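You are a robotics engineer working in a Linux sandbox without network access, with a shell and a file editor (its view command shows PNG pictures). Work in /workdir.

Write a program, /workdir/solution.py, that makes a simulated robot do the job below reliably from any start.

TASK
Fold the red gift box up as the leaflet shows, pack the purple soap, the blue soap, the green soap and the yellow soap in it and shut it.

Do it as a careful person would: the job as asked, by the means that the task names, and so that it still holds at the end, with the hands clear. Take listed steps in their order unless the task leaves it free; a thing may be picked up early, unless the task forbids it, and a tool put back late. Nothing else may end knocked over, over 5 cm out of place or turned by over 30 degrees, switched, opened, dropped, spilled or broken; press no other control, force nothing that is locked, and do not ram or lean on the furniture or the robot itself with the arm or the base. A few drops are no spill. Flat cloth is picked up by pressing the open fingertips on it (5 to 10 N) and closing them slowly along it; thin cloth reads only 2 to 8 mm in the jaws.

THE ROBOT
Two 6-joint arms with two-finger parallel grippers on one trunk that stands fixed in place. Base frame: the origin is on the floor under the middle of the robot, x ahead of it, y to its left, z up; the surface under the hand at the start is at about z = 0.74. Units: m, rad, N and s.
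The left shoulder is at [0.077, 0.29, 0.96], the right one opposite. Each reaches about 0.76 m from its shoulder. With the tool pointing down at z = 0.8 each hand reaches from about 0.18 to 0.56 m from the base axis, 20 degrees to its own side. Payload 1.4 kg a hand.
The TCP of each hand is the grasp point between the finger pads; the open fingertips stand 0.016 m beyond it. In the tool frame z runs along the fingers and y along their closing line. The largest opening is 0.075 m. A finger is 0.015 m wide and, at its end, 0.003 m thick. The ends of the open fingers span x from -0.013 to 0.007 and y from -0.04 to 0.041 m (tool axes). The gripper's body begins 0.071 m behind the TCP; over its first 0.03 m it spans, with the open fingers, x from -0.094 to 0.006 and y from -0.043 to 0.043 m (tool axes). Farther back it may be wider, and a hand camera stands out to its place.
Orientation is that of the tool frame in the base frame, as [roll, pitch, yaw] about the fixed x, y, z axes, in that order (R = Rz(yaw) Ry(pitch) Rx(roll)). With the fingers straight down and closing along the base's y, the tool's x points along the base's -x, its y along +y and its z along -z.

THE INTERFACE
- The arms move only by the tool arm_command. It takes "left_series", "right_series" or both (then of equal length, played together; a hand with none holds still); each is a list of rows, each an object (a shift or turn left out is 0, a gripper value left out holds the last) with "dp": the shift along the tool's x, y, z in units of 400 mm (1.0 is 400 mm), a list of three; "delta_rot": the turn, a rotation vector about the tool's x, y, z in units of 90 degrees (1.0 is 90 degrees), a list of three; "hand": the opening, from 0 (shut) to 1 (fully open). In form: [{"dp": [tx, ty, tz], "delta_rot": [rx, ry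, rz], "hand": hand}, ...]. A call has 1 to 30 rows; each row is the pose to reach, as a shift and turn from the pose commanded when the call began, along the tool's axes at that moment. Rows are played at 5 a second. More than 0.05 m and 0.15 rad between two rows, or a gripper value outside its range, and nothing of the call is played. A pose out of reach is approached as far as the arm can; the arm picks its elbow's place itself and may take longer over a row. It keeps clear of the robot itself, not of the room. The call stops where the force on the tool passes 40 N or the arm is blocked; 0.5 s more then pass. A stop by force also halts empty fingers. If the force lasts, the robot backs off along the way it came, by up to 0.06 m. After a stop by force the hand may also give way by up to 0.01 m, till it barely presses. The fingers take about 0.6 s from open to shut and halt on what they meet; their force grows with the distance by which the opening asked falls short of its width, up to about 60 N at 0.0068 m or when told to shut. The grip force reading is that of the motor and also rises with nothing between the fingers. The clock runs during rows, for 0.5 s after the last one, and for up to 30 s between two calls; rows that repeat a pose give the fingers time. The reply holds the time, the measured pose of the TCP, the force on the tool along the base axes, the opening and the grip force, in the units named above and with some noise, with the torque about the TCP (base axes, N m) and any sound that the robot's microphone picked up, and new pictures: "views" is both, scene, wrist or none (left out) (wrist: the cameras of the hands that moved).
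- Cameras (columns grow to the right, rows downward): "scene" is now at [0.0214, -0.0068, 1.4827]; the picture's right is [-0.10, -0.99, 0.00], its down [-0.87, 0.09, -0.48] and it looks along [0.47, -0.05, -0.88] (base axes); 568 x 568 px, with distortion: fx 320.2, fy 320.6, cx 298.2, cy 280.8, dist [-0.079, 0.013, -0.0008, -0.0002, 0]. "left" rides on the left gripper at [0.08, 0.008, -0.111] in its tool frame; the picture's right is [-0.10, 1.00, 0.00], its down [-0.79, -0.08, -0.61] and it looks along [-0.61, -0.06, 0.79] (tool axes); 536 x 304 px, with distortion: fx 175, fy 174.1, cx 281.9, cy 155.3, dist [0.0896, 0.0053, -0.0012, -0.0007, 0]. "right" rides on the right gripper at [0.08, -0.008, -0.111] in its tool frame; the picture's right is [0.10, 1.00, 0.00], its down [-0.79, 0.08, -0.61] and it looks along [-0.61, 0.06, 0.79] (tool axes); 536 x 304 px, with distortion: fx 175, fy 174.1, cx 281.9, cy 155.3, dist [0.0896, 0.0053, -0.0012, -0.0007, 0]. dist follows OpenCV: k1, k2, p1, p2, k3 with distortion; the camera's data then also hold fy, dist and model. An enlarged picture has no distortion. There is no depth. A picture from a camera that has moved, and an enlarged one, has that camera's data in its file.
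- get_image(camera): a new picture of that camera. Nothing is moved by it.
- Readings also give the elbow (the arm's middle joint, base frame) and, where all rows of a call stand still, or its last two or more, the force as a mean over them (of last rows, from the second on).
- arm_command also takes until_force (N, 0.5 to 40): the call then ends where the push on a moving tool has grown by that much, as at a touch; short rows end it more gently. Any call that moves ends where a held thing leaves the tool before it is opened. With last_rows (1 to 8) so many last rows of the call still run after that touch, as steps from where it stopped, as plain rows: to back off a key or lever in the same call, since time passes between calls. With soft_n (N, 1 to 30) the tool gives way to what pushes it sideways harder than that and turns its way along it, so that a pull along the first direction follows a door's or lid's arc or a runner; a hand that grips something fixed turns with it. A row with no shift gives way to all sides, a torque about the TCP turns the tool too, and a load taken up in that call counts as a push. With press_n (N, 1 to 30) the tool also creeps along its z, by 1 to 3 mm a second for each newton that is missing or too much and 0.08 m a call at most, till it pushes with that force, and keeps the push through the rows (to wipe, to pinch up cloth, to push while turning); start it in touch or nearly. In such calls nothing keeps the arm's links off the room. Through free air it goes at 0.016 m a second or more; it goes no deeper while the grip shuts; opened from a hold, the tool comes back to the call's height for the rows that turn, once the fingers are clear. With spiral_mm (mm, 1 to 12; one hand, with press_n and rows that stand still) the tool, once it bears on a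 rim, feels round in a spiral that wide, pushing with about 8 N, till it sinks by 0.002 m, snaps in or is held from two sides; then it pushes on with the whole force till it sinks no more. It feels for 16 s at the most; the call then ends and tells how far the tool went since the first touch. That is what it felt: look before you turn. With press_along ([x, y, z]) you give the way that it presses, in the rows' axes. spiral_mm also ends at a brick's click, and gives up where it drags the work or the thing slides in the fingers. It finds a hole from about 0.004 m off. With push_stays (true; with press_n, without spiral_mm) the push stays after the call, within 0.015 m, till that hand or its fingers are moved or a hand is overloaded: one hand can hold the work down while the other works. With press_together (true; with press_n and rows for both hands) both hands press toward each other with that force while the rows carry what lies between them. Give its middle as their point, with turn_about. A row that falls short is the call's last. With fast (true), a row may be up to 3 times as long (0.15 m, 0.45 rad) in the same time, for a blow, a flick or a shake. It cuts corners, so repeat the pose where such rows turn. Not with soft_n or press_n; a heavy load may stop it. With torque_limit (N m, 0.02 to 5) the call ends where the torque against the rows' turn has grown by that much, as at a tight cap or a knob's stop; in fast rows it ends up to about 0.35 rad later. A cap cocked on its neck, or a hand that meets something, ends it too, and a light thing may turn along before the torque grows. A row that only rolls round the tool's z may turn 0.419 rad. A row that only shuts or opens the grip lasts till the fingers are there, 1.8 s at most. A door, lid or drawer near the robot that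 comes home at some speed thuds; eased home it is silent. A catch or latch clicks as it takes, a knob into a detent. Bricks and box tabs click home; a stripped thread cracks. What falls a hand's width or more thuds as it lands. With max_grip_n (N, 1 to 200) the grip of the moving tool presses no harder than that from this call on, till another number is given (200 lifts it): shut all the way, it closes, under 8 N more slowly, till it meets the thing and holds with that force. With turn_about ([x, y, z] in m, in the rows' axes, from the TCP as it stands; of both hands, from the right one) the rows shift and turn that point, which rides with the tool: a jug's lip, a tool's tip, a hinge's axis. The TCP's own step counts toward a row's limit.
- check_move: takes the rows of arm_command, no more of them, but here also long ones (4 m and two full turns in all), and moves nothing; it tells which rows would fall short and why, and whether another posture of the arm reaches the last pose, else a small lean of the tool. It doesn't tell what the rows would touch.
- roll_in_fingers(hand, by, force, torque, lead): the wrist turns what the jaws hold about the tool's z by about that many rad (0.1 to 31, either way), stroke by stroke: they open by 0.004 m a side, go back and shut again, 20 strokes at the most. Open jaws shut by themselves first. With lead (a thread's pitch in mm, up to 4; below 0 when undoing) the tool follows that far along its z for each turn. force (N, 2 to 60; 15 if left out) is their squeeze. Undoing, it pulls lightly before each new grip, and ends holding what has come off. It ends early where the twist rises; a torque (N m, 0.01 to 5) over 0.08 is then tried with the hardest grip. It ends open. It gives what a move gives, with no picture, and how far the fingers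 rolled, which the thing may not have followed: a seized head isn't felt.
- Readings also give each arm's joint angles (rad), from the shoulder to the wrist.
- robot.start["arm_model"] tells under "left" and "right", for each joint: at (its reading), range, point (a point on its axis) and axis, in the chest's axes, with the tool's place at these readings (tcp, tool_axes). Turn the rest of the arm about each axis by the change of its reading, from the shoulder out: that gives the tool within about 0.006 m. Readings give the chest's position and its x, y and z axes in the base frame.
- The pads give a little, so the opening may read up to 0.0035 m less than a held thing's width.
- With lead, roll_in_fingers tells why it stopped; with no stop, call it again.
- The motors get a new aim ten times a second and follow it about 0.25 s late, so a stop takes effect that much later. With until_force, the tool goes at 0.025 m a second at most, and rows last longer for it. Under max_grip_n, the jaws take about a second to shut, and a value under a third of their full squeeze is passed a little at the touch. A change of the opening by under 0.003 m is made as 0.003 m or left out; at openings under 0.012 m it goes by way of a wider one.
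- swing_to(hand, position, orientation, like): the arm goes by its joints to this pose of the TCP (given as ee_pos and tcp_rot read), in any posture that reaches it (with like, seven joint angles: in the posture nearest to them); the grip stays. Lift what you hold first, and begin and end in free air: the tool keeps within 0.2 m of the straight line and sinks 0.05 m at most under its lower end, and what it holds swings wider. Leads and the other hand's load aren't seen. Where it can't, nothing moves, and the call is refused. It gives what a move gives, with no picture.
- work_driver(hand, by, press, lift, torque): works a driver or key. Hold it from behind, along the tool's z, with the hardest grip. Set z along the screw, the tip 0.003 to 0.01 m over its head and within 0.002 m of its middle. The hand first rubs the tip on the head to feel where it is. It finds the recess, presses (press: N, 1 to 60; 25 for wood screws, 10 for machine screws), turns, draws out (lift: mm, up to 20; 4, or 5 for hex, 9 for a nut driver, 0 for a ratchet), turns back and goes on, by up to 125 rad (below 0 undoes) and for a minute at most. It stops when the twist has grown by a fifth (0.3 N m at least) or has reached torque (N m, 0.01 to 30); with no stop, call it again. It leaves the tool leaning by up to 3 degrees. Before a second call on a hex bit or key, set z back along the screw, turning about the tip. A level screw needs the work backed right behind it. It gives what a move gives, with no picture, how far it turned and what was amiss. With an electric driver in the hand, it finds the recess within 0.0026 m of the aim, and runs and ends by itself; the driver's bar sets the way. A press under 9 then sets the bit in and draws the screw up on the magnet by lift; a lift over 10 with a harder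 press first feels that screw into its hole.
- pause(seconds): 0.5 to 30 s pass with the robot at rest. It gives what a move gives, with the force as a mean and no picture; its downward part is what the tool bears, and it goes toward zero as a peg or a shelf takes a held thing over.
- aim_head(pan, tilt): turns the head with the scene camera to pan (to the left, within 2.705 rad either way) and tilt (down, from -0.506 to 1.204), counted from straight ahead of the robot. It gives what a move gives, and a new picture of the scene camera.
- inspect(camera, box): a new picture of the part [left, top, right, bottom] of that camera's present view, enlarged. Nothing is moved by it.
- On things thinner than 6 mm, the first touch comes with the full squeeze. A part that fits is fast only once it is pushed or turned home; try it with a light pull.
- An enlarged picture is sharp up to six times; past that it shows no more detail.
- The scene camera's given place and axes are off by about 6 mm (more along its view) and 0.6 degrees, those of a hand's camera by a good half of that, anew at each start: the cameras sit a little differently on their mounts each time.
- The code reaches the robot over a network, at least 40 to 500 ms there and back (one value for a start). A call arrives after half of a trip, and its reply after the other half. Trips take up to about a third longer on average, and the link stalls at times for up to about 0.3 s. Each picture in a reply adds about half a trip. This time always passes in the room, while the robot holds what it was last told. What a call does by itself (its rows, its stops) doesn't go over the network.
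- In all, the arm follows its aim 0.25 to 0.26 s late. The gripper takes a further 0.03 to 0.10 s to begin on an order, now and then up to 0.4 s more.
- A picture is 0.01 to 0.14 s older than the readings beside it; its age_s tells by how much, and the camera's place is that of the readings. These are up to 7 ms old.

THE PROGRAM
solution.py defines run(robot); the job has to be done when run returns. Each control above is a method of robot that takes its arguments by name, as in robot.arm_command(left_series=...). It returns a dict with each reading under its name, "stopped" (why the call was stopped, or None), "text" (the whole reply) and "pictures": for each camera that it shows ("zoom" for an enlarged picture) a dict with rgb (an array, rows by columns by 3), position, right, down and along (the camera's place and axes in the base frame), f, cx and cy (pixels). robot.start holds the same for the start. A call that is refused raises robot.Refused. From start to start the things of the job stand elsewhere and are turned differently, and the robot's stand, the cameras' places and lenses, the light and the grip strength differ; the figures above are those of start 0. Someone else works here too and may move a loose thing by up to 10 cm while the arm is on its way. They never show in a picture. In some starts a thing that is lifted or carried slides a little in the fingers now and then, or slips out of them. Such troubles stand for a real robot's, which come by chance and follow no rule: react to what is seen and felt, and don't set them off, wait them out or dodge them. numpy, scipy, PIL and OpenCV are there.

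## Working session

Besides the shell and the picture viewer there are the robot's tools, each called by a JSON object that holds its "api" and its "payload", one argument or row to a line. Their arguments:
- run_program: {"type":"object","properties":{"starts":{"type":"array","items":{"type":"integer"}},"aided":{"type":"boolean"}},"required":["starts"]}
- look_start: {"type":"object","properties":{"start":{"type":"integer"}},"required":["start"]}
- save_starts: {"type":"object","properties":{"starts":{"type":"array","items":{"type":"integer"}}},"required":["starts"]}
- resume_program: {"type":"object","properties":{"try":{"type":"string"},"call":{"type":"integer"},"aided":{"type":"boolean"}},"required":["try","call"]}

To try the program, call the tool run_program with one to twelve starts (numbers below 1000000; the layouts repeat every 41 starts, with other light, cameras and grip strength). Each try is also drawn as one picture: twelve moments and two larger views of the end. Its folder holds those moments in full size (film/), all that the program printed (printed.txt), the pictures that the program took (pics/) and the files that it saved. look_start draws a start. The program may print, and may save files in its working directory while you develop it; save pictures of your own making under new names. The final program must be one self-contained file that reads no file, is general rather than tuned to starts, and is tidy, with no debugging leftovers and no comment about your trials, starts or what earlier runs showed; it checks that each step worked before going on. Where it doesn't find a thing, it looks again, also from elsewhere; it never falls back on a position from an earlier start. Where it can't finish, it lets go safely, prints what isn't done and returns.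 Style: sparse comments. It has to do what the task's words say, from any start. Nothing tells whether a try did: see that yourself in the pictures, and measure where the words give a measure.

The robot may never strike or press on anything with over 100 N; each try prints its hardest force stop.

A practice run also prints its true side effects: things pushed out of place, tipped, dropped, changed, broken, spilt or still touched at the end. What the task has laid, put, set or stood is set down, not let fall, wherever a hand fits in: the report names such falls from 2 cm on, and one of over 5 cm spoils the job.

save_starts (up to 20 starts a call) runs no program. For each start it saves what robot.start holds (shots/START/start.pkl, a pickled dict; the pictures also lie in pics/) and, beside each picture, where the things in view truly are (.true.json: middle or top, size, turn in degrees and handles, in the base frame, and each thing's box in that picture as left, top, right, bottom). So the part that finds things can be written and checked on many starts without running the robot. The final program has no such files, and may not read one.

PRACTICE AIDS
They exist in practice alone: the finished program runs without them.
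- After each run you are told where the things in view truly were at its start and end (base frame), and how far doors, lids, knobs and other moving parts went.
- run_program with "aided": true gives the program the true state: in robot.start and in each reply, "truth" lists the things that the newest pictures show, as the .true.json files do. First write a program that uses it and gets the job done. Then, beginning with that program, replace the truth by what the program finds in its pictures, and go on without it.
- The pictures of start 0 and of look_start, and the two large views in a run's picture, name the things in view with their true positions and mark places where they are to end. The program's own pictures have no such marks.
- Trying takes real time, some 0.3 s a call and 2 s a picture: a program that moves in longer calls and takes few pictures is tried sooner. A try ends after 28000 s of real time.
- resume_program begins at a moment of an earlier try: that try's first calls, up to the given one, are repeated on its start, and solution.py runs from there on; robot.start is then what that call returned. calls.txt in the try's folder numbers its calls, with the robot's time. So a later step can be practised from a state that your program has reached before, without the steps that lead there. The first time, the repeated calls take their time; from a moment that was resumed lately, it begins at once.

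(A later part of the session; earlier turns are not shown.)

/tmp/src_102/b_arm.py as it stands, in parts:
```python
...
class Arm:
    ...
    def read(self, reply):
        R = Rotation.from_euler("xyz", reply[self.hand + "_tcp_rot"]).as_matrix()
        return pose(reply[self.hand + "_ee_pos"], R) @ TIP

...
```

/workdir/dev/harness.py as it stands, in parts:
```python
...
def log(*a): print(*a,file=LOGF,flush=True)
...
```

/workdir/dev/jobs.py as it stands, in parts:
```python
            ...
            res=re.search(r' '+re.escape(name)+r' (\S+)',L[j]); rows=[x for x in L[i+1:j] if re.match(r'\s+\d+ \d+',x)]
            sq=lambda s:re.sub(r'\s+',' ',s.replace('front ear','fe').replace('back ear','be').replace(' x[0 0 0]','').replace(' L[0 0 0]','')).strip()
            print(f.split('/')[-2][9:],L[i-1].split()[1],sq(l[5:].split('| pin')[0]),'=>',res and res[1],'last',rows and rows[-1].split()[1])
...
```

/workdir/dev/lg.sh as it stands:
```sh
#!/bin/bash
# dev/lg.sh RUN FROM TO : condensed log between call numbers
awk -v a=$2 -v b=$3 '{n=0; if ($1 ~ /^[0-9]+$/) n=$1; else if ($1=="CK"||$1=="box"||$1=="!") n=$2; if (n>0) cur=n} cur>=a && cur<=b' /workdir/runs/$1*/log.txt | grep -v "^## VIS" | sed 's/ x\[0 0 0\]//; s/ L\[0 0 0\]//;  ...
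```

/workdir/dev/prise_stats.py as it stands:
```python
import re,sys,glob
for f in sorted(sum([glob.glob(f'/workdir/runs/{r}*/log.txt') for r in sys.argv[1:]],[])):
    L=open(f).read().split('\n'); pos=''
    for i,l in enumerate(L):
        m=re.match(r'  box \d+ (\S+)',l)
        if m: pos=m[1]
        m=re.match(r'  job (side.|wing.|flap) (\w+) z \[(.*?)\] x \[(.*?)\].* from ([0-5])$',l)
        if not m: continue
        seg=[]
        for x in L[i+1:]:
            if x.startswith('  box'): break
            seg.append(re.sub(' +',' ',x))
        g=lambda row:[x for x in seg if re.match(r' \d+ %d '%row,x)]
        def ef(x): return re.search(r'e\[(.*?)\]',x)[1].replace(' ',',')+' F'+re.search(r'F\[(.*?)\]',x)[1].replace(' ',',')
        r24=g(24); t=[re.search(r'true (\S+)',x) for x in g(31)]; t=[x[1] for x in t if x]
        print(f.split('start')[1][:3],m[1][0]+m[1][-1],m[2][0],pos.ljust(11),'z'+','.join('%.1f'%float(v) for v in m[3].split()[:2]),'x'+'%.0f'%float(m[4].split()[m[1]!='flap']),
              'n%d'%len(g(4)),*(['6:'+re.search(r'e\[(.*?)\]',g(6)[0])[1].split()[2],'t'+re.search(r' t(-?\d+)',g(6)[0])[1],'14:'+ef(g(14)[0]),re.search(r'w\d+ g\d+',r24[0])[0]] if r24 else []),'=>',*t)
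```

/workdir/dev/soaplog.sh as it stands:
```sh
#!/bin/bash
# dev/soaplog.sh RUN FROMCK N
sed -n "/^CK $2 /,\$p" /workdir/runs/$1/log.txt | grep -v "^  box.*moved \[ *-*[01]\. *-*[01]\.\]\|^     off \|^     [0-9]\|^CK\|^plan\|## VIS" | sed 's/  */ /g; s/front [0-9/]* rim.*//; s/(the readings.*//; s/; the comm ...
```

```bash
cd /workdir; python dev/prise_stats.py 102 | grep -v "s-\|w-" ; echo; python dev/prise_stats.py 100 | grep -v "s-\|w-\|fp"; bash dev/lg.sh 102_start161 195 235 | grep -A22 "job side+" | head -60
```

```text
158 s+ l 182,143,-6  z-0.0,0.2 x1 n1 6:0 t-2 14:0,-3,0 F3,-3,24 w60 g14 => 25
158 w+ l 124,411,11  z-0.0,0.2 x1 n1 6:0 t-2 14:1,-4,0 F3,-2,28 w54 g15 => 25
158 fp r 123,411,0   z0.2,-0.0 x1 n1 6:0 t-1 14:-2,0,1 F-3,5,23 w53 g15 => 0
158 fp r 118,415,2   z0.2,-0.0 x1 n1 6:0 t-1 14:-1,1,1 F-3,4,26 w53 g15 => 22
159 s+ l 146,142,-20 z-0.1,0.0 x1 n1 6:1 t-1 14:-1,-1,1 F3,-2,28 w58 g16 => 25
159 w+ l 119,408,11  z-0.0,0.2 x1 n1 6:1 t1 14:-1,-4,0 F4,-1,26 w47 g8 => 0
159 w+ l 122,408,11  z-0.0,0.2 x1 n1 =>
159 w+ l 122,408,11  z-0.0,0.3 x1 n1 6:1 t-1 14:-1,-6,0 F7,-2,24 w53 g15 => 25
159 w+ l 122,409,10  z-0.0,0.3 x-1 n1 =>
159 w+ l 121,409,10  z-0.0,0.3 x-1 n1 6:3 t-1 14:-1,-2,1 F3,1,25 w48 g12 => 29
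159 fp r 121,409,11  z0.2,-0.0 x1 n1 6:2 t-1 14:-1,2,1 F-1,6,26 w56 g15 => 26
160 s+ l 172,201,-7  z-0.0,0.2 x1 n1 6:-1 t-1 14:2,-1,0 F6,-1,24 w60 g15 => 24
160 w+ l 148,333,11  z-0.0,0.3 x1 n1 6:0 t-2 14:0,-2,0 F8,-5,27 w57 g15 => 4
160 fp r 146,333,22  z0.2,-0.0 x1 n1 6:1 t-0 14:-1,2,1 F-2,10,25 w57 g14 => 25
161 s+ l 140,291,-7  z-0.1,0.0 x1 n1 6:-3 t-1 14:11,-1,5 F13,-5,32 w58 g16 => 25
161 w+ l 99,462,22   z-0.0,0.2 x-1 n1 6:3 t-0 14:2,-4,0 F6,1,24 w57 g15 => 25
161 fp r 99,462,22   z0.0,-0.1 x1 n1 6:1 t-0 14:2,0,1 F-1,4,24 w56 g15 => 24
162 s+ r 168,139,2   z-0.0,-0.5 x1 n1 6:2 t0 14:-1,4,1 F6,0,24 w63 g15 => 25
162 w+ l 197,40,-1   z-0.0,0.3 x-1 n1 6:8 t-0 14:-1,-3,0 F5,2,24 w53 g16 => 24
162 fp r 202,42,-2   z0.0,-0.1 x1 n1 6:-2 t-1 14:0,4,0 F1,12,26 w58 g15 => 27
163 s+ l 143,202,-25 z-0.0,-0.2 x1 n1 6:-2 t-1 14:4,5,3 F4,-2,28 w56 g8 => 3
163 w+ l 218,330,-21 z-0.0,0.2 x-1 n1 6:2 t-2 14:-4,0,1 F3,1,27 w48 g13 => 24
163 w+ l 220,330,-21 z-0.0,-0.2 x-1 n1 6:1 t-0 14:-4,6,1 F3,2,27 w48 g12 => 31
163 fp r 174,329,11  z0.2,-0.0 x1 n1 6:1 t0 14:-1,2,0 F1,7,19 w57 g15 => 25
184 s+ l 160,144,1   z-0.0,0.2 x1 n1 6:-1 t-3 14:0,-3,0 F3,-3,28 w63 g15 => 25
184 w+ l 98,414,11   z-0.0,0.2 x1 n1 6:-1 t-3 14:0,-3,0 F6,-1,27 w57 g16 => 26
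184 w+ l 97,413,11   z-0.0,0.2 x-1 n1 6:-3 t-3 14:14,-4,4 F11,3,32 w45 g0 => 10
184 fp r 96,413,11   z0.2,-0.0 x1 n1 6:0 t-1 14:0,1,1 F1,10,26 w56 g15 => 26
188 s+ l 144,171,-14 z-0.1,0.0 x-1 n1 6:-2 t-1 14:12,0,6 F11,2,33 w55 g4 => 0
188 s+ l 143,170,-14 z-0.1,0.0 x1 n1 6:-2 t-1 14:13,-1,6 F12,-3,33 w56 g11 => 24
188 w+ l 98,396,11   z-0.0,0.2 x1 n1 6:-2 t0 14:3,-4,5 F7,-2,30 w57 g15 => 26
188 fp r 99,397,11   z0.2,-0.0 x1 n1 6:2 t0 14:-1,3,0 F2,11,22 w57 g15 => 26
190 s+ r 170,134,-13 z-0.0,-0.5 x1 n1 =>
190 s+ r 170,134,-13 z-0.0,-0.5 x1 n1 =>
190 s+ r 170,134,-13 z-0.0,-0.3 x1 n1 6:3 t-3 14:-1,4,-2 F8,0,28 w66 g15 => 4
190 w+ l 172,38,-1   z-0.0,0.3 x-1 n1 6:4 t-2 14:-1,-4,-1 F8,0,24 w54 g15 => 1
190 w+ l 180,39,-2   z-0.0,0.3 x-1 n1 6:4 t-3 14:0,-3,-1 F6,-1,27 w54 g14 => 2
190 w+ l 186,40,-3   z-0.0,0.3 x-1 n1 6:3 t-3 14:0,-3,0 F7,-1,26 w55 g15 => 32
190 fp r 188,41,-3   z0.0,-0.1 x1 n1 6:-3 t-1 14:1,5,0 F-2,13,28 w57 g15 => 27
192 s+ l 147,150,-9  z-0.0,0.2 x1 n1 6:-1 t-2 14:0,-3,1 F6,-4,29 w57 g16 => 0
192 s+ l 147,150,-9  z-0.0,0.3 x1 n1 6:-6 t-2 14:4,0,7 F8,-7,34 w60 g16 => 25
192 w+ l 123,421,11  z-0.0,0.2 x1 n1 6:-1 t-2 14:0,-4,0 F4,-2,29 w55 g15 => 26
192 fp r 120,423,12  z0.2,-0.0 x1 n1 6:0 t-1 14:1,2,1 F1,10,25 w57 g16 => 26
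195 s+ l 153,183,-20 z-0.1,0.0 x-1 n1 6:1 t-1 14:-2,2,1 F8,0,22 w67 g16 => 26
195 w+ l 93,408,12   z-0.0,0.2 x1 n2 6:-3 t2 14:12,-6,4 F15,-5,32 w48 g14 => 24
195 w+ l 93,408,12   z-0.0,0.2 x-1 n1 6:-2 t-1 14:9,-4,6 F11,0,30 w49 g15 => 29
195 fp r 90,407,12   z0.2,-0.0 x1 n1 6:1 t1 14:-1,3,1 F-2,7,25 w57 g15 => 27
197 s+ l 151,158,-11 z-0.1,0.0 x1 n1 6:1 t0 14:2,-1,1 F5,-3,23 w62 g14 => 26
197 w+ l 196,328,-1  z-0.0,0.3 x1 n1 6:1 t-1 14:-2,-5,0 F3,-1,25 w55 g16 => 25
197 fp r 170,464,-0  z0.2,-0.0 x1 n1 6:0 t0 14:-1,4,0 F-2,7,25 w57 g16 => 25

143 s+ l 160,130,1   z-0.0,0.2 x1 n1 6:0 t-0 14:1,-3,0 F6,-2,27 w65 g15 => 26
143 w+ l 152,400,0   z-0.0,0.2 x1 n1 6:0 t-1 14:3,-3,0 F6,-2,27 w58 g15 => 27
144 s+ l 123,-110,-29 z-0.0,0.3 x1 n1 6:-5 t-1 14:1,0,7 F6,-4,30 w65 g14 => 28
144 w+ l 246,16,-45  z-0.0,0.2 x1 n1 6:2 t-4 14:0,-3,0 F9,-1,25 w56 g16 => 26
146 s+ l 147,265,-3  z-0.0,0.3 x1 n1 6:-2 t-1 14:0,-4,0 F5,-5,24 w64 g15 => 25
146 w+ l 171,447,0   z-0.0,0.5 x1 n1 6:-3 t1 14:1,-1,0 F5,-4,23 w55 g14 => 3
147 s+ l 118,138,-14 z-0.0,0.2 x1 n1 6:-4 t-1 14:2,-5,5 F16,-2,30 w67 g14 => 35
147 w+ l 180,360,-1  z-0.0,0.5 x1 n1 6:-3 t-3 14:3,-2,0 F4,-3,25 w59 g14 => 27
149 s+ l 95,-109,-45 z-0.0,0.3 x1 n1 6:0 t-0 14:-1,-2,1 F9,-2,26 w65 g14 => 26
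149 w+ l 173,21,-1   z-0.0,0.5 x-1 n4 6:8 t-11 14:-4,0,-3 F5,-2,26 w48 g6 => 0
149 w+ l 173,21,-1   z-0.0,0.5 x-1 n4 =>
149 w+ l 172,20,-1   z-0.0,0.5 x-1 n4 =>
149 w+ l 173,20,-0   z-0.0,0.5 x-1 n4 =>
149 w+ l 173,20,-0   z-0.0,0.3 x-1 n4 =>
149 w+ l 173,20,-0   z-0.0,0.5 x-1 n4 6:8 t-15 14:-3,2,-4 F4,-1,26 w48 g10 => 0
149 w+ l 173,20,-0   z-0.0,0.3 x-1 n3 6:6 t-5 14:-5,0,0 F5,0,25 w47 g6 => 0
149 w+ r 176,21,-1   z-0.0,-0.2 x-1 n2 =>
149 w+ r 177,19,-1   z-0.0,-0.3 x1 n0 =>
150 s+ l 149,178,-4  z-0.0,0.5 x1 n1 6:-2 t-1 14:-1,-2,0 F9,-1,24 w60 g16 => 24
150 w+ l 170,407,0   z-0.0,0.5 x1 n1 6:-3 t-0 14:-2,-2,1 F5,-2,24 w56 g15 => 2
151 s+ l 145,148,-9  z-0.0,0.5 x1 n1 6:-1 t-1 14:-1,-3,1 F10,-2,26 w66 g15 => 27
153 s+ l 144,271,7   z-0.0,0.3 x1 n1 =>
153 s+ l 144,270,7   z-0.0,0.5 x1 n1 =>
153 s+ l 144,271,7   z-0.0,0.5 x-1 n1 6:-2 t-1 14:9,-5,5 F14,-2,32 w66 g15 => 0
153 s+ l 144,271,7   z-0.1,0.0 x1 n1 6:-3 t-1 14:8,-3,6 F10,-4,32 w59 g15 => 24
153 w+ l 170,363,-10 z-0.0,0.5 x1 n1 6:-6 t-2 14:8,-1,6 F19,-8,30 w58 g16 => 0
153 w+ l 170,363,-10 z-0.0,0.3 x1 n1 6:-2 t-2 14:0,-2,1 F4,-4,28 w54 g14 => 1
153 w+ l 171,363,-10 z-0.0,0.3 x1 n1 6:-2 t-2 14:0,-3,0 F7,-2,27 w53 g15 => 37
154 s+ l 152,163,-21 z-0.1,0.0 x-1 n1 6:1 t-1 14:-1,1,1 F2,1,23 w63 g15 => 26
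154 w+ l 95,385,11   z-0.0,0.2 x1 n3 6:2 t-4 14:0,-4,0 F4,-1,24 w47 g6 => 0
154 w+ l 97,385,11   z-0.0,0.3 x-1 n4 6:6 t-9 14:-2,0,-1 F4,0,28 w48 g2 => 0
154 w+ l 97,385,11   z-0.0,0.2 x1 n3 6:2 t-5 14:0,-4,-1 F7,-2,22 w47 g7 => 0
154 w+ l 97,385,11   z-0.0,0.5 x1 n2 6:1 t-5 14:0,-3,-2 F5,-2,23 w53 g15 => 24
155 s+ l 147,164,11  z-0.0,0.5 x1 n1 6:-8 t1 14:0,-3,6 F15,-5,30 w66 g15 => 32
155 w+ l 243,305,-35 z-0.0,-0.5 x-1 n1 6:0 t-0 14:-5,5,0 F6,1,24 w56 g14 => 25
156 s+ l 170,163,-13 z-0.1,0.0 x1 n1 6:1 t-0 14:0,0,0 F3,0,23 w65 g14 => 26
job side+ left z [-0.26 0. -0.97] x [ 0. -1. 0.] p [112. -35.] | pin [-34. -13.] [ 0.59 -0.29 -0.75] from 11
203 4 11 w50 g0 e[1 2 0] F[1 0 2] | e[1 1 0] F[0 0 8] t-2
204 6 table 11 w50 g0 e[9 3 -5] L[0 0 -5] F[0 0 0] | e[1 2 0] F[0 -1 9] t-2
205 9 11 w51 g4 e[13 2 -5] L[-7 0 -3] F[13 1 4] | e[1 0 1] F[-2 0 22] t-2
207 16 held 32 true 16 w49 g5 e[10 1 -3] L[-8 0 1] F[7 0 -3] | e[0 0 1] F[-5 0 20]
208 18 46 w44 g3 e[11 1 -3] L[-6 0 -1] x[2 2 7] F[8 -1 -3] | e[-1 0 1] F[1 4 21]
209 18 46 w44 g5 e[12 0 -2] L[-6 0 -1] x[0 1 4] F[10 1 -1] | e[0 0 1] F[-4 1 21]
210 18 46 w44 g6 e[13 0 -3] L[-6 0 -1] x[-4 0 -2] F[16 1 2] | e[0 2 0] F[-8 1 22]
211 18 46 w44 g6 e[14 -1 -4] L[-6 0 -1] x[-6 -1 -5] F[12 1 4] | e[0 3 0] F[-9 -1 21]
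212 19 55 w42 g6 e[17 0 -5] L[-4 0 -1] x[-6 -1 -5] F[14 0 2] | e[0 3 0] F[-10 1 21]
213 19 55 w42 g7 e[18 0 -6] L[-4 0 -1] x[-7 0 -4] F[16 2 5] | e[0 1 0] F[-11 2 22]
214 19 55 w42 g6 e[19 0 -6] L[-4 0 -1] x[-7 0 -3] F[15 -1 3] | e[0 0 1] F[-11 3 21]
215 19 55 w42 g6 e[18 0 -5] L[-4 0 -1] x[-7 1 -3] F[13 1 2] | e[0 2 0] F[-11 2 22]
box 220 136,293,-7 moved [ 1. -2.] -0.3 err [ 1. -0.] -0.7 [0.02] side+ 16/14
soap blue 289,504,12 moved 8 err [-6. -8. 0.] 15 []
soap purple 40,605,-53 moved 0 err [-6. -3. 0.] -12 []
CK 226 before side+
job side+ left z [-0.26 0. -0.97] x [0. 1. 0.] p [110. -35.] | pin [-36. -33.] [ 0.43 -0.25 -0.87] from 16
230 4 16 w50 g0 e[1 -1 0] F[1 0 1] | e[-1 3 0] F[-1 5 11]
231 6 table 16 w50 g0 e[6 -1 -4] L[0 0 -5] F[1 0 1] | e[-1 3 1] F[0 3 10]
232 9 16 w50 g4 e[13 2 -3] L[-6 0 -3] F[10 0 4] | e[0 2 1] F[-3 2 24]
234 16 held 37 true 24 w48 g5 e[9 2 -3] L[-7 0 0] F[8 -2 -1] | e[-1 2 1] F[-5 1 22]
235 18 51 w43 g4 e[11 2 -3] L[-5 0 -1] x[2 -1 7] F[8 0 -2] | e[-2 3 1] F[0 0 24]
```

```bash
cd /workdir; cat > dev/edge_stats.py <<'E'
import re,sys,glob,numpy as np
for r in sys.argv[1:]:
  O=[]
  for f in sorted(glob.glob(f'/workdir/runs/{r}*/log.txt')):
    L=open(f).read().split('\n'); pos=''
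    for i,l in enumerate(L):
        m=re.match(r'  box \d+ (\S+)',l)
        if m: pos=list(map(float,m[1].split(',')))
        m=re.match(r'  job (side\+|wing\+|flap|lid|front) (\w+) z .*? p \[(.*?)\].* from (-?\d+)',l)
        if not m: continue
        n=m[1]; px,py=map(float,m[3].split()); x,y={'side+':(139.7,py),'wing+':(127,py),'flap':(px,336.5),'lid':(px,336.5),'front':(px,-186)}[n]
        d=pos[0]-x*np.cos(np.radians(pos[2]))+y*np.sin(np.radians(pos[2]))
        nx=next((x for x in L[i+1:] if x.startswith('  box')),''); a=re.search(re.escape(n)+r' (-?\d+)',nx); a=int(a[1]) if a else 0
        if n[-1]=='+' and int(m[4])<30: O.append((d,'%.0f:%s%s%s>%d%s'%(d,f.split('start')[1].split('/')[0],n[0],m[4],a,'' if a>50 else '*')))
  print(r,' '.join(o[1] for o in sorted(O)))
E
python dev/edge_stats.py 093 099 100 102
```

```text
093 -3:87s0>93 -2:107s0>83 3:84s0>85 11:90s0>25* 11:90s25>88 12:87w16>94 13:87w0>16* 16:116s0>87 19:116w0>0* 20:116w1>2* 20:116w2>92 22:116w0>1* 25:91s0>86 28:89s0>88 37:83s0>87 39:107w0>93 41:94s0>0* 41:84w0>60 42:94s0>85 56:111s0>87 68:90w0>56 106:94w0>93
099 -6:142s0>88 -2:134s13>87 -2:140s0>89 1:134s0>13* 6:141s0>5* 6:141s5>7* 6:141s7>85 7:142w0>94 7:136s0>84 9:140w0>23* 10:140w23>93 12:127s0>83 21:134w0>0* 21:134w0>58 26:133s0>88 35:129s0>84 36:137s0>118 39:138s0>84 42:136w0>92 46:138w0>91 53:133w0>93 57:127w0>15* 63:127w15>89 67:129w0>72 74:141w0>59
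100 -9:147s0>93 1:144s0>12* 3:155s0>85 5:153w0>0* 5:153s0>3* 5:153s1>3* 5:153s3>1* 5:153s3>21* 6:153s21>86 7:151s0>85 7:146s0>85 9:153w0>4* 9:144w0>71 10:150s0>87 10:153w4>91 10:154w0>0* 11:144s12>87 12:154w0>0* 12:154w1>0* 16:154w0>89 20:155w0>56 20:143s0>84 21:149s0>87 22:154s0>85 25:143w0>92 41:149w0>0* 42:149w0>0* 42:149w0>0* 42:156s0>85 43:150w0>93 44:146w0>91 45:149w0>0* 46:149w0>0* 46:149w0>0* 46:149w0>0* 46:149w0>0* 46:149w0>0* 49:147w0>93
102 2:161s16>89 3:161s11>16* 6:161s0>11* 7:188s1>8* 8:188s0>1* 8:188s10>9* 8:188s8>10* 9:192s2>20* 12:195w0>1* 12:195w1>17* 12:192s20>87 13:188w0>20* 14:195w17>101 14:184w19>93 14:192s0>2* 15:197s10>86 15:188w20>91 15:163s6>89 16:195w17>17* 16:184w5>19* 16:163s0>6* 17:163w0>4* 17:184w0>5* 20:184s0>9* 20:184s9>86 21:197s0>10* 21:195s10>83 22:195s0>10* 25:159s24>85 26:190s1>1* 26:190s1>17* 27:159s0>24* 27:163w4>67 30:162s0>83 32:159w5>58 33:159w4>5* 33:160s0>86 34:190s0>1* 34:159w0>0* 37:159w0>0* 39:158w0>19* 39:190s17>17* 39:188s9>85 41:158w19>95 41:159w0>4* 41:190w0>0* 42:192w0>17* 43:158s0>90 44:192w17>92 46:190w0>4* 47:190s17>89 48:190w4>94 59:161w0>63 63:160w0>21* 64:160w21>99 65:197w0>93 66:162w0>89
```

```bash
cd /workdir; j(){ awk -v pat="job $2" -v k=$3 '$0 ~ pat {c++} c==k {print; if ($1=="box") exit}' runs/$1/log.txt | sed 's/ x\[0 0 0\]//; s/ L\[0 0 0\]//; s/^ *//; s/  */ /g; s/(the readings.*//; s/front [0-9/]* rim [0-9/]* inner [0-9/]* //' | cut -c1-${4:-150}; }; declare -f j > dev/j.sh; j 102_start158 'wing\\+' 1;  j 102_start160 'wing\\+' 1; j 102_start184 'side\\+' 1; j 102_start197 'side\\+' 1; j 100_start143 'side\\+' 1
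```

```text
job wing+ left z [-0.04 0.17 -0.98] x [0. 1. 0.2] p [ 98. 208.] | pin [-20. 233.] [ 0.19 -0.38 -0.91] from 0
326 4 0 w58 g0 e[0 -1 2] F[-1 0 0] t-0 | e[-1 2 -1] F[0 2 10] t-0
327 6 table 0 w58 g0 e[3 -3 0] L[0 0 -4] F[-2 -2 10] t-2 | e[-1 2 0] F[1 2 9] t-0
328 8 table 0 w58 g0 e[3 -2 0] L[0 0 -13] F[-2 -3 21] t-2 | e[-1 2 0] F[-2 0 18] t-0
329 9 0 w59 g4 e[17 -3 -2] L[-4 0 -5] F[9 -3 13] t-2 | e[0 3 -1] F[-3 0 23] t-0
330 13 press 0 w59 g4 e[2 -5 -1] L[-9 0 -11] F[12 -4 16] t-2 | e[1 4 -1] F[-6 1 21] t0
331 14 press 0 w58 g3 e[1 -4 0] L[-9 0 -20] F[3 -2 28] t-1 | e[0 4 -1] F[-6 1 20] t0
332 24 press 0 w54 g15 e[3 -5 0] L[-9 0 -20] F[10 -3 26] t-0 | e[0 4 -1] F[-5 0 21] t0
333 28 press 12 w53 g14 e[4 -5 -1] L[-9 0 -14] F[11 -1 16] t0 | e[1 4 -1] F[-5 0 20] t0
335 31 27 true 25 d [ 1. -3.] w48 g10 e[7 -5 1] L[-9 0 -13] F[7 0 12] t0 | e[0 4 -1] F[-6 1 22] t0
336 37 7 w50 g0 e[0 1 1] F[0 -1 1] t0 | e[-1 2 0] F[-3 2 21] t1
337 39 table 7 w50 g0 e[6 -2 0] L[0 0 -5] F[3 -2 13] t-1 | e[-1 1 0] F[-3 1 22] t1
339 49 held 28 true 23 d [-0. -2.] w51 g5 e[4 -5 -4] L[-9 0 1] F[9 -2 -2] t-1 | e[0 4 -1] F[-5 1 21] t1
340 51 42 w46 g3 e[5 -5 -2] L[-6 0 0] x[2 -2 6] F[4 1 -3] t-1 | e[-2 2 0] F[0 -1 23] t1
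341 52 55 w41 g4 e[10 -5 -4] L[-4 0 0] x[1 0 4] F[10 -3 -1] t-1 | e[-2 2 0] F[-4 0 22] t1
342 52 55 w41 g4 e[10 -3 -3] L[-4 0 0] x[-1 2 1] F[13 -5 1] t-1 | e[-2 2 0] F[-3 4 19] t1
343 52 55 w41 g5 e[11 -3 -4] L[-4 0 0] x[-4 4 -2] F[15 -5 4] t-1 | e[-2 2 0] F[-5 6 19] t1
344 52 55 w41 g5 e[12 -3 -4] L[-4 0 0] x[-5 5 -4] F[12 -6 4] t-1 | e[-1 2 0] F[-7 7 19] t1
345 53 70 w36 g5 e[21 -3 -6] L[-3 0 0] x[-5 4 -4] F[14 -7 5] t-1 | e[-1 2 0] F[-9 3 22] t1
346 53 70 w36 g5 e[20 -4 -6] L[-3 0 0] x[-6 4 -4] F[15 -5 5] t-1 | e[-2 2 0] F[-7 5 21] t2
347 53 70 w35 g5 e[21 -4 -6] L[-3 0 0] x[-6 4 -4] F[11 -5 6] t-1 | e[-1 2 0] F[-8 3 20] t2
348 53 70 w36 g6 e[20 -4 -7] L[-3 0 0] x[-6 3 -5] F[17 -6 4] t-1 | e[-1 2 0] F[-9 3 22] t2
box 353 126,412,11 moved [-2. -0.] -0.1 err [ 0. -3.] -0.3 [0.02] side+ 90/89 fe+ 90/90 be+ 92 wing+ 19/21 side- 90 fe- 90 be- 93
job wing+ left z [-0.04 0.34 -0.94] x [0. 0.9 0.3] p [ 98. 208.] | pin [-25. 199.] [ 0.39 -0.26 -0.88] from 0
371 4 0 w58 g0 e[-1 -1 0] F[0 1 1] t-2 | e[-5 0 0] F[-1 0 7] t0
372 6 table 0 w58 g0 e[2 -2 0] L[0 0 -4] F[1 -4 13] t-2 | e[-5 0 0] F[-1 1 7] t0
373 8 table 0 w57 g0 e[1 -2 1] L[0 0 -13] F[-1 -4 23] t-2 | e[-4 0 0] F[-3 -1 15] t0
374 9 0 w58 g3 e[13 -2 -3] L[-4 0 -5] F[11 -3 10] t-2 | e[-3 0 -1] F[-3 -1 22] t0
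375 13 press 0 w58 g4 e[2 -4 -1] L[-9 0 -11] F[13 -3 19] t-2 | e[-4 -1 -1] F[-4 1 20] t0
376 14 press 0 w58 g4 e[0 -2 0] L[-9 0 -20] F[8 -5 27] t-1 | e[-4 -1 -1] F[-5 2 21] t0
377 24 press 0 w57 g15 e[1 -2 0] L[-9 0 -20] F[8 -4 27] t-0 | e[-4 -1 -1] F[-4 2 20] t0
378 28 press 12 w52 g13 e[4 -3 0] L[-9 0 -14] F[6 -1 17] t1 | e[-4 -1 -1] F[-4 1 21] t0
380 31 27 true 4 d [ 3. -2.] w45 g0 e[2 -3 0] L[-9 0 -13] F[11 -1 13] t1 | e[-4 -1 -1] F[-4 1 20] t0
381 37 7 w50 g0 e[1 1 2] F[0 0 2] t1 | e[-3 0 0] F[-3 0 21] t0
382 39 table 7 w50 g0 e[5 -3 -1] L[0 0 -5] F[3 -6 16] t-1 | e[-3 0 -1] F[-3 1 22] t0
384 49 held 28 true 18 d [ 2. -1.] w51 g5 e[6 -6 -6] L[-9 0 1] F[12 -3 -3] t-1 | e[-4 -1 -1] F[-7 0 20] t1
385 51 42 w46 g3 e[6 -5 -2] L[-6 0 0] x[2 -4 7] F[5 -1 -3] t-1 | e[-5 -1 0] F[-3 -2 23] t1
386 52 55 w40 g3 e[12 -4 -4] L[-4 0 0] x[0 0 3] F[9 -4 0] t-1 | e[-5 0 0] F[-1 1 22] t1
387 52 55 w41 g4 e[13 -3 -5] L[-4 0 0] x[-3 3 -1] F[13 -5 4] t-1 | e[-5 0 0] F[-6 2 18] t1
388 52 55 w41 g6 e[12 -2 -5] L[-4 0 0] x[-5 4 -2] F[15 -7 4] t-1 | e[-6 0 0] F[-8 6 20] t1
389 52 55 w41 g6 e[12 -3 -5] L[-4 0 0] x[-6 4 -3] F[11 -4 4] t-1 | e[-6 0 -1] F[-9 5 21] t1
390 53 70 w35 g6 e[17 0 -4] L[-3 0 0] x[-6 4 -3] F[17 -6 6] t-1 | e[-7 0 0] F[-8 5 19] t1
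391 53 70 w35 g5 e[16 0 -2] L[-3 0 0] x[-6 4 -3] F[11 -5 5] t-1 | e[-6 1 -1] F[-9 4 21] t1
392 53 70 w35 g6 e[16 1 -2] L[-3 0 0] x[-6 3 -4] F[9 -5 6] t-1 | e[-7 0 -1] F[-7 4 22] t1
393 53 70 w35 g6 e[15 0 -2] L[-3 0 0] x[-6 3 -5] F[14 -3 6] t-1 | e[-7 0 -1] F[-7 6 23] t1
box 398 141,331,13 moved [7. 0.] 1.8 err [ 1. -2.] -0.1 [0.02] side+ 89/89 fe+ 90/90 be+ 89/90 wing+ 21/22 side- 90 fe- 90 be- 99/99
job side+ left z [-0.04 0.17 -0.98] x [0. 1. 0.2] p [107. 0.] | pin [-24. 22.] [ 0.29 -0.28 -0.91] from 0
107 4 0 w66 g0 e[0 1 0] F[3 0 1] t-3 | e[0 1 -1] F[-3 0 11] t-2
108 6 table 0 w66 g0 e[3 -1 -1] L[0 0 -4] F[1 -1 9] t-3 | e[0 1 0] F[-1 0 10] t-1
109 8 table 0 w66 g0 e[2 1 1] L[0 0 -13] F[1 -1 22] t-3 | e[0 0 0] F[-2 -1 19] t-1
110 9 0 w67 g3 e[15 -2 -3] L[-4 0 -5] F[6 -1 8] t-3 | e[1 0 0] F[0 0 21] t-1
111 13 press 0 w67 g4 e[1 -4 -1] L[-9 0 -11] F[8 -2 16] t-3 | e[0 1 -1] F[-6 -1 19] t-1
112 14 press 0 w66 g1 e[0 -3 0] L[-9 0 -20] F[3 -3 28] t-3 | e[0 1 -1] F[-7 -1 20] t-1
113 24 press 0 w63 g15 e[1 -3 0] L[-9 0 -20] F[10 -2 27] t-2 | e[0 1 -1] F[-6 0 18] t-1
114 28 press 12 w62 g14 e[2 -4 0] L[-9 0 -14] F[8 0 16] t-1 | e[0 1 -1] F[-5 1 20] t-1
116 31 27 true 25 d [-1. -1.] w56 g9 e[5 -4 1] L[-9 0 -13] F[2 0 16] t-1 | e[0 1 0] F[-5 0 19] t-1
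117 37 7 w50 g0 e[1 -1 -1] F[3 0 1] t-1 | e[0 0 0] F[-1 0 20] t-1
! 118 stopped in row 2 (left hand): the force on the tool passed its limit at 40 N 
box 125 160,144,1 moved [ 1. -0.] 0.1 err [-1. 0.] 0.0 [0.03] side+ 9 fe+ 2
job side+ left z [-0.05 0. -1. ] x [0. 1. 0.] p [107. -35.] | pin [-35. -38.] [ 0.55 -0.41 -0.73] from 0
123 4 0 w66 g0 e[2 -2 1] F[2 1 2] t1 | e[0 -1 0] F[-2 -3 6] t-1
124 6 table 0 w66 g0 e[3 -1 1] L[0 0 -4] F[4 -2 13] t0 | e[0 -1 0] F[-1 -1 8] t-1
125 8 table 0 w66 g0 e[2 -2 0] L[0 0 -13] F[-1 -4 22] t0 | e[0 -1 0] F[-2 -1 18] t-1
126 9 0 w67 g2 e[1 -1 2] L[-4 0 -5] F[7 -1 3] t0 | e[1 -1 0] F[-1 -2 19] t-1
127 13 press 0 w67 g3 e[3 0 2] L[-9 0 -11] F[12 1 10] t0 | e[2 0 0] F[-5 -2 18] t-1
128 14 press 0 w67 g2 e[2 -1 1] L[-9 0 -20] F[5 -3 23] t-0 | e[2 0 0] F[-6 -1 18] t-1
129 24 press 0 w62 g14 e[3 -1 1] L[-9 0 -20] F[8 -2 22] t-0 | e[2 0 0] F[-5 0 18] t-1
130 28 press 12 w62 g16 e[3 0 2] L[-9 0 -14] F[12 -2 18] t-0 | e[2 0 0] F[-6 -1 18] t-1
132 31 27 true 26 d [-1. -0.] w57 g11 e[6 1 2] L[-9 0 -13] F[13 -2 16] t-0 | e[2 0 0] F[-4 -1 19] t-1
133 37 7 w50 g0 e[-1 2 0] F[1 0 1] t-0 | e[1 -1 1] F[0 -2 17] t-1
134 39 table 7 w50 g0 e[6 1 1] L[0 0 -5] F[-1 -1 10] t-0 | e[1 -1 1] F[0 -1 18] t-1
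! 135 stopped in row 4 (right hand): the force on the tool passed its limit at 40 N 
box 142 152,158,-11 moved [-1. -0.] -0.1 err [-1. 1.] -0.9 [0.02] side+ 10 be+ 4/0
job side+ left z [-0.04 0.17 -0.98] x [0. 1. 0.2] p [107. 0.] | pin [-24. 22.] [ 0.29 -0.28 -0.91] from 0
102 4 0 w67 g0 e[0 -1 0] F[3 0 2] t-0 | e[-2 3 -3] F[-2 0 6] t-1
103 6 table 0 w66 g0 e[2 -1 0] L[0 0 -4] F[-2 -2 7] t-0 | e[-2 3 -3] F[-1 -1 7] t-1
104 8 table 0 w66 g0 e[1 -1 0] L[0 0 -13] F[2 -1 19] t-0 | e[-2 2 -3] F[-1 1 13] t-1
105 9 0 w67 g2 e[9 -2 -1] L[-4 0 -5] F[11 -2 8] t-0 | e[-2 3 -3] F[-3 -3 18] t-1
106 13 press 0 w67 g4 e[3 -4 -1] L[-9 0 -11] F[13 -2 11] t-0 | e[-1 3 -3] F[-4 -1 19] t-1
107 14 press 0 w67 g2 e[1 -3 0] L[-9 0 -20] F[6 -2 27] t-0 | e[-1 3 -3] F[-6 -1 19] t-1
108 24 press 0 w65 g15 e[3 -3 0] L[-9 0 -20] F[9 -2 25] t0 | e[-2 3 -3] F[-6 -1 20] t-1
109 28 press 12 w63 g14 e[4 -4 0] L[-9 0 -14] F[11 -2 16] t1 | e[-2 3 -3] F[-5 -1 19] t-1
111 31 27 true 26 d [-0. -0.] w56 g9 e[9 -5 1] L[-9 0 -13] F[3 0 14] t1 | e[-2 3 -3] F[-4 0 20] t-1
112 37 7 w50 g0 e[-1 1 1] F[1 -1 1] t1 | e[-2 2 -3] F[0 0 17] t-1
113 39 table 7 w49 g0 e[2 -1 1] L[0 0 -5] F[-2 -1 10] t0 | e[-2 2 -3] F[0 0 17] t-1
115 49 held 28 true 28 d [-2. -0.] w50 g5 e[3 -6 -2] L[-8 0 1] F[7 0 -2] t0 | e[-3 2 -3] F[-5 -1 19] t-1
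116 51 42 w46 g4 e[3 -5 -2] L[-6 0 0] x[1 -1 3] F[11 -2 -1] t0 | e[-3 3 -3] F[-1 0 19] t-1
117 52 55 w41 g4 e[7 -4 -3] L[-4 0 -1] x[0 1 1] F[7 -2 0] t0 | e[-2 3 -3] F[-1 2 19] t-1
118 53 70 w34 g3 e[8 -1 -1] L[-3 0 0] x[-2 2 0] F[10 -3 2] t0 | e[-3 3 -3] F[-5 3 18] t-1
119 54 85 w30 g2 e[-12 1 3] L[-4 0 -1] x[-3 3 -2] F[6 -1 0] t0 | e[-2 3 -3] F[-7 4 19] t-1
120 55 100 w30 g2 e[-8 1 1] L[-4 0 -2] x[-1 3 -2] F[10 -2 1] t0 | e[-2 3 -3] F[-2 4 17] t-1
121 56 114 w30 g1 e[-6 1 1] L[-4 0 -3] x[0 2 -1] F[9 0 3] t0 | e[-2 3 -3] F[-2 1 19] t-1
122 57 127 w30 g0 e[-6 0 0] L[-4 0 -4] x[1 2 -1] F[6 -1 4] t0 | e[-2 3 -3] F[2 4 18] t-1
123 58 138 w30 g2 e[-3 0 1] L[-6 0 -8] x[2 2 0] F[6 -1 9] t0 | e[-2 4 -3] F[1 0 20] t-1
124 59 148 w30 g2 e[-2 1 3] L[-7 0 -14] x[2 2 0] F[9 -2 19] t0 | e[-2 3 -3] F[1 2 17] t-1
126 60 deepest 157 true 159 d [-2. -0.] w30 g1 e[-3 3 2] L[-6 0 -16] x[2 2 -2] F[4 -2 21] t0 | e[-3 4 -3] F[1 2 18] t-1
127 71 85 w30 g0 e[0 -1 -2] F[-1 0 -2] t0 | e[0 0 -3] F[1 2 0] t-1
box 130 162,130,1 moved [-2. 0.] -0.0 err [-0. -0.] -0.1 [0.01] side+ 84/84 fe+ -34 be+ -34/-34
```

```bash
cd /workdir; bash dev/soaplog.sh 102_start184 "$(grep -m1 '^CK' runs/102_start184/log.txt | cut -d' ' -f2)" 28; grep -n "^survey\|^  soap" runs/102_start184/log.txt | head -8; bash dev/lg.sh 102_start184 500 560 | cut -c1-130 | grep -v "^[0-9]" | head -40
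```

```text
 offset [1. 4.] 1
 carry blue left 66,494,-100 -> 42,554,-119 leans 14 14 tip 0
## pkL(3)
 offset [ 3. -0.] 1
 carry green left 176,424,-82 -> 42,674,-135 leans 30 28 tip 0
 soap green 49,677,-133 moved 8 err [-0. -1. 0.] 0 []
## pkL(8)
 draw left [-80. 3. 0.] lean 40
 soap yellow 92,485,-71 moved 8 err [-2. -2. 0.] -0 []
## draw(83)
 offset [1. 2.] 1
 carry yellow left 92,485,-71 -> 242,454,-162 leans 42 42 tip 0
 soap yellow 247,451,17 moved 6 err [-1. -2. 0.] -1 []
## pkL(6)
 job side+ left z [-0.04 0.17 -0.98] x [0. 1. 0.2] p [107. 0.] | pin [-24. 22.] [ 0.29 -0.28 -0.91] from 0
 ! 118 stopped in row 2 (left hand): the force on the tool passed its limit at 40 N 
 job side+ left z [-0.22 0.5 -0.84] x [0.1 0.9 0.5] p [114. 0.] | pin [-27. -2.] [ 0.19 -0.36 -0.91] from 9
 box 155 163,143,1 moved [-3. 1.] 0.1 err [-0. -0.] 0.2 [0.01] side+ 86 fe+ -10 be+ -13/-14
 job side- right z [ 0.05 0. -1. ] x [0. 1. 0.] p [-107. -35.] | pin [ 33. -47.] [-0.39 0.17 -0.9 ] from 0
 job front ear+ left z [-0.41 0.13 -0.9 ] x [-0. 1. 0.2] p [ 75. -124.] | pin [-19. 46.] [ 0.06 0.04 -1. ] from -11
 tow_box 162,144,1 -> 120,99,11
 box 212 126,102,11 moved [-7. -2.] -0.5 err [-1. 0.] 0.4 [0.02] side+ 79/78 fe+ 75 be+ -15/-14 side- 84/85 fe- -37 be- 
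 job front ear- right z [ 0.36 -0.21 -0.91] x [0.9 0.4 0.3] p [ -91. -125.] | pin [ 3. -39.] [-0.44 0.18 -0.88] from -37
 job front left z [-0.5 0.04 -0.87] x [ 0.9 0. -0.5] p [ 0. -152.] | pin [-17. 63.] [ 0.47 -0.24 -0.85] from 0,0,0
 job front left z [-0.34 0. -0.94] x [ 0.9 0. -0.3] p [ 46. -83.] | pin [-36. 52.] [ 0.36 -0.04 -0.93] from 44,3,8
 ! 273 stopped in row 4 (left hand): the held thing left the tool
 ! 276 stopped in row 8 (left hand): the held thing left the tool
 press right [-63. -84. 51.] z [ 0.36 -0.04 -0.93] x [ 0.09 1. -0.01]
1:survey edge 202 -45.3 deep 533 ends -499 749 leaflet 357 141 skew [  9.   3.  -2.   3. -11.   2.] world [-2. -1.  0.  0.  0.  0.]
3:  soap blue 66,494,-100 moved 1000 err [-0. -2.  0.] -0 []
4:  soap green 177,424,-82 moved 1000 err [-1. -2.  0.] -0 []
5:  soap purple 352,487,-106 moved 1000 err [-1. -2.  0.] 0 []
6:  soap yellow 157,536,-72 moved 1000 err [-1. -2.  0.] -0 []
22:  soap green 49,677,-133 moved 8 err [-0. -1.  0.] 0 []
33:  soap yellow 92,485,-71 moved 8 err [-2. -2.  0.] -0 []
39:  soap yellow 247,451,17 moved 6 err [-1. -2.  0.] -1 []
box 504 85,438,16 moved [ 1. -11.] 5.2 err [ 0. -1.] 0.2 [0.01] front 89/89 rim 84/84 inner 93/95 back 17 lid 42/40 flap 59/58 sid
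CK 505 carry
offset [3. 4.] -1
carry blue left 44,557,-120 -> 40,452,-164 leans 18 5 tip 9
## boxmoved
! 513 stopped in row 3 (left hand): the force on the tool changed by as much as was asked; the commanded pose now lies on the row'
box 518 85,434,16 moved [1. 3.] 0.9 err [-0. -1.] 0.2 [0.03] front 89/89 rim 84/84 inner 93/95 back 17 lid 41/40 flap 59/58 side+ 
## PKL(102)
off [31. 98. -3.] 37
CK 519 carry
offset [0. 4.] -1
carry blue left 42,554,-127 -> 39,448,-164 leans 18 5 tip 9
box 529 85,434,17 moved [0. 1.] 0.4 err [-0. -2.] 0.5 [0.02] front 89/89 rim 84/84 inner 92/95 back 17 lid 42/40 flap 59/58 side+ 
## PKL(3)
off [-1. 2. -5.] 4
CK 532 carry
offset [-1. 4.] 0
carry green left 49,676,-133 -> 134,408,-163 leans 28 28 tip 0
box 542 85,433,17 moved [0. 0.] 0.0 err [-0. -2.] 0.5 [0.01] front 89/89 rim 84/84 inner 92/95 back 17 lid 41/40 flap 59/58 side+ 
## PKL(1)
off [-0. 0. 0.] 2
CK 545 carry
offset [-2. -5.] 1
carry yellow left 247,451,17 -> 115,470,17 leans 35 26 tip 9
box 555 85,433,17 moved [ 0. -0.] -0.0 err [-0. -2.] 0.5 [0.01] front 89/89 rim 84/84 inner 92/95 back 18 lid 40/40 flap 59/58 sid
## PKL(3)
off [-3. 2. -5.] -0
CK 558 tow_box
tow_box 85,433,17 -> 95,433,0
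```

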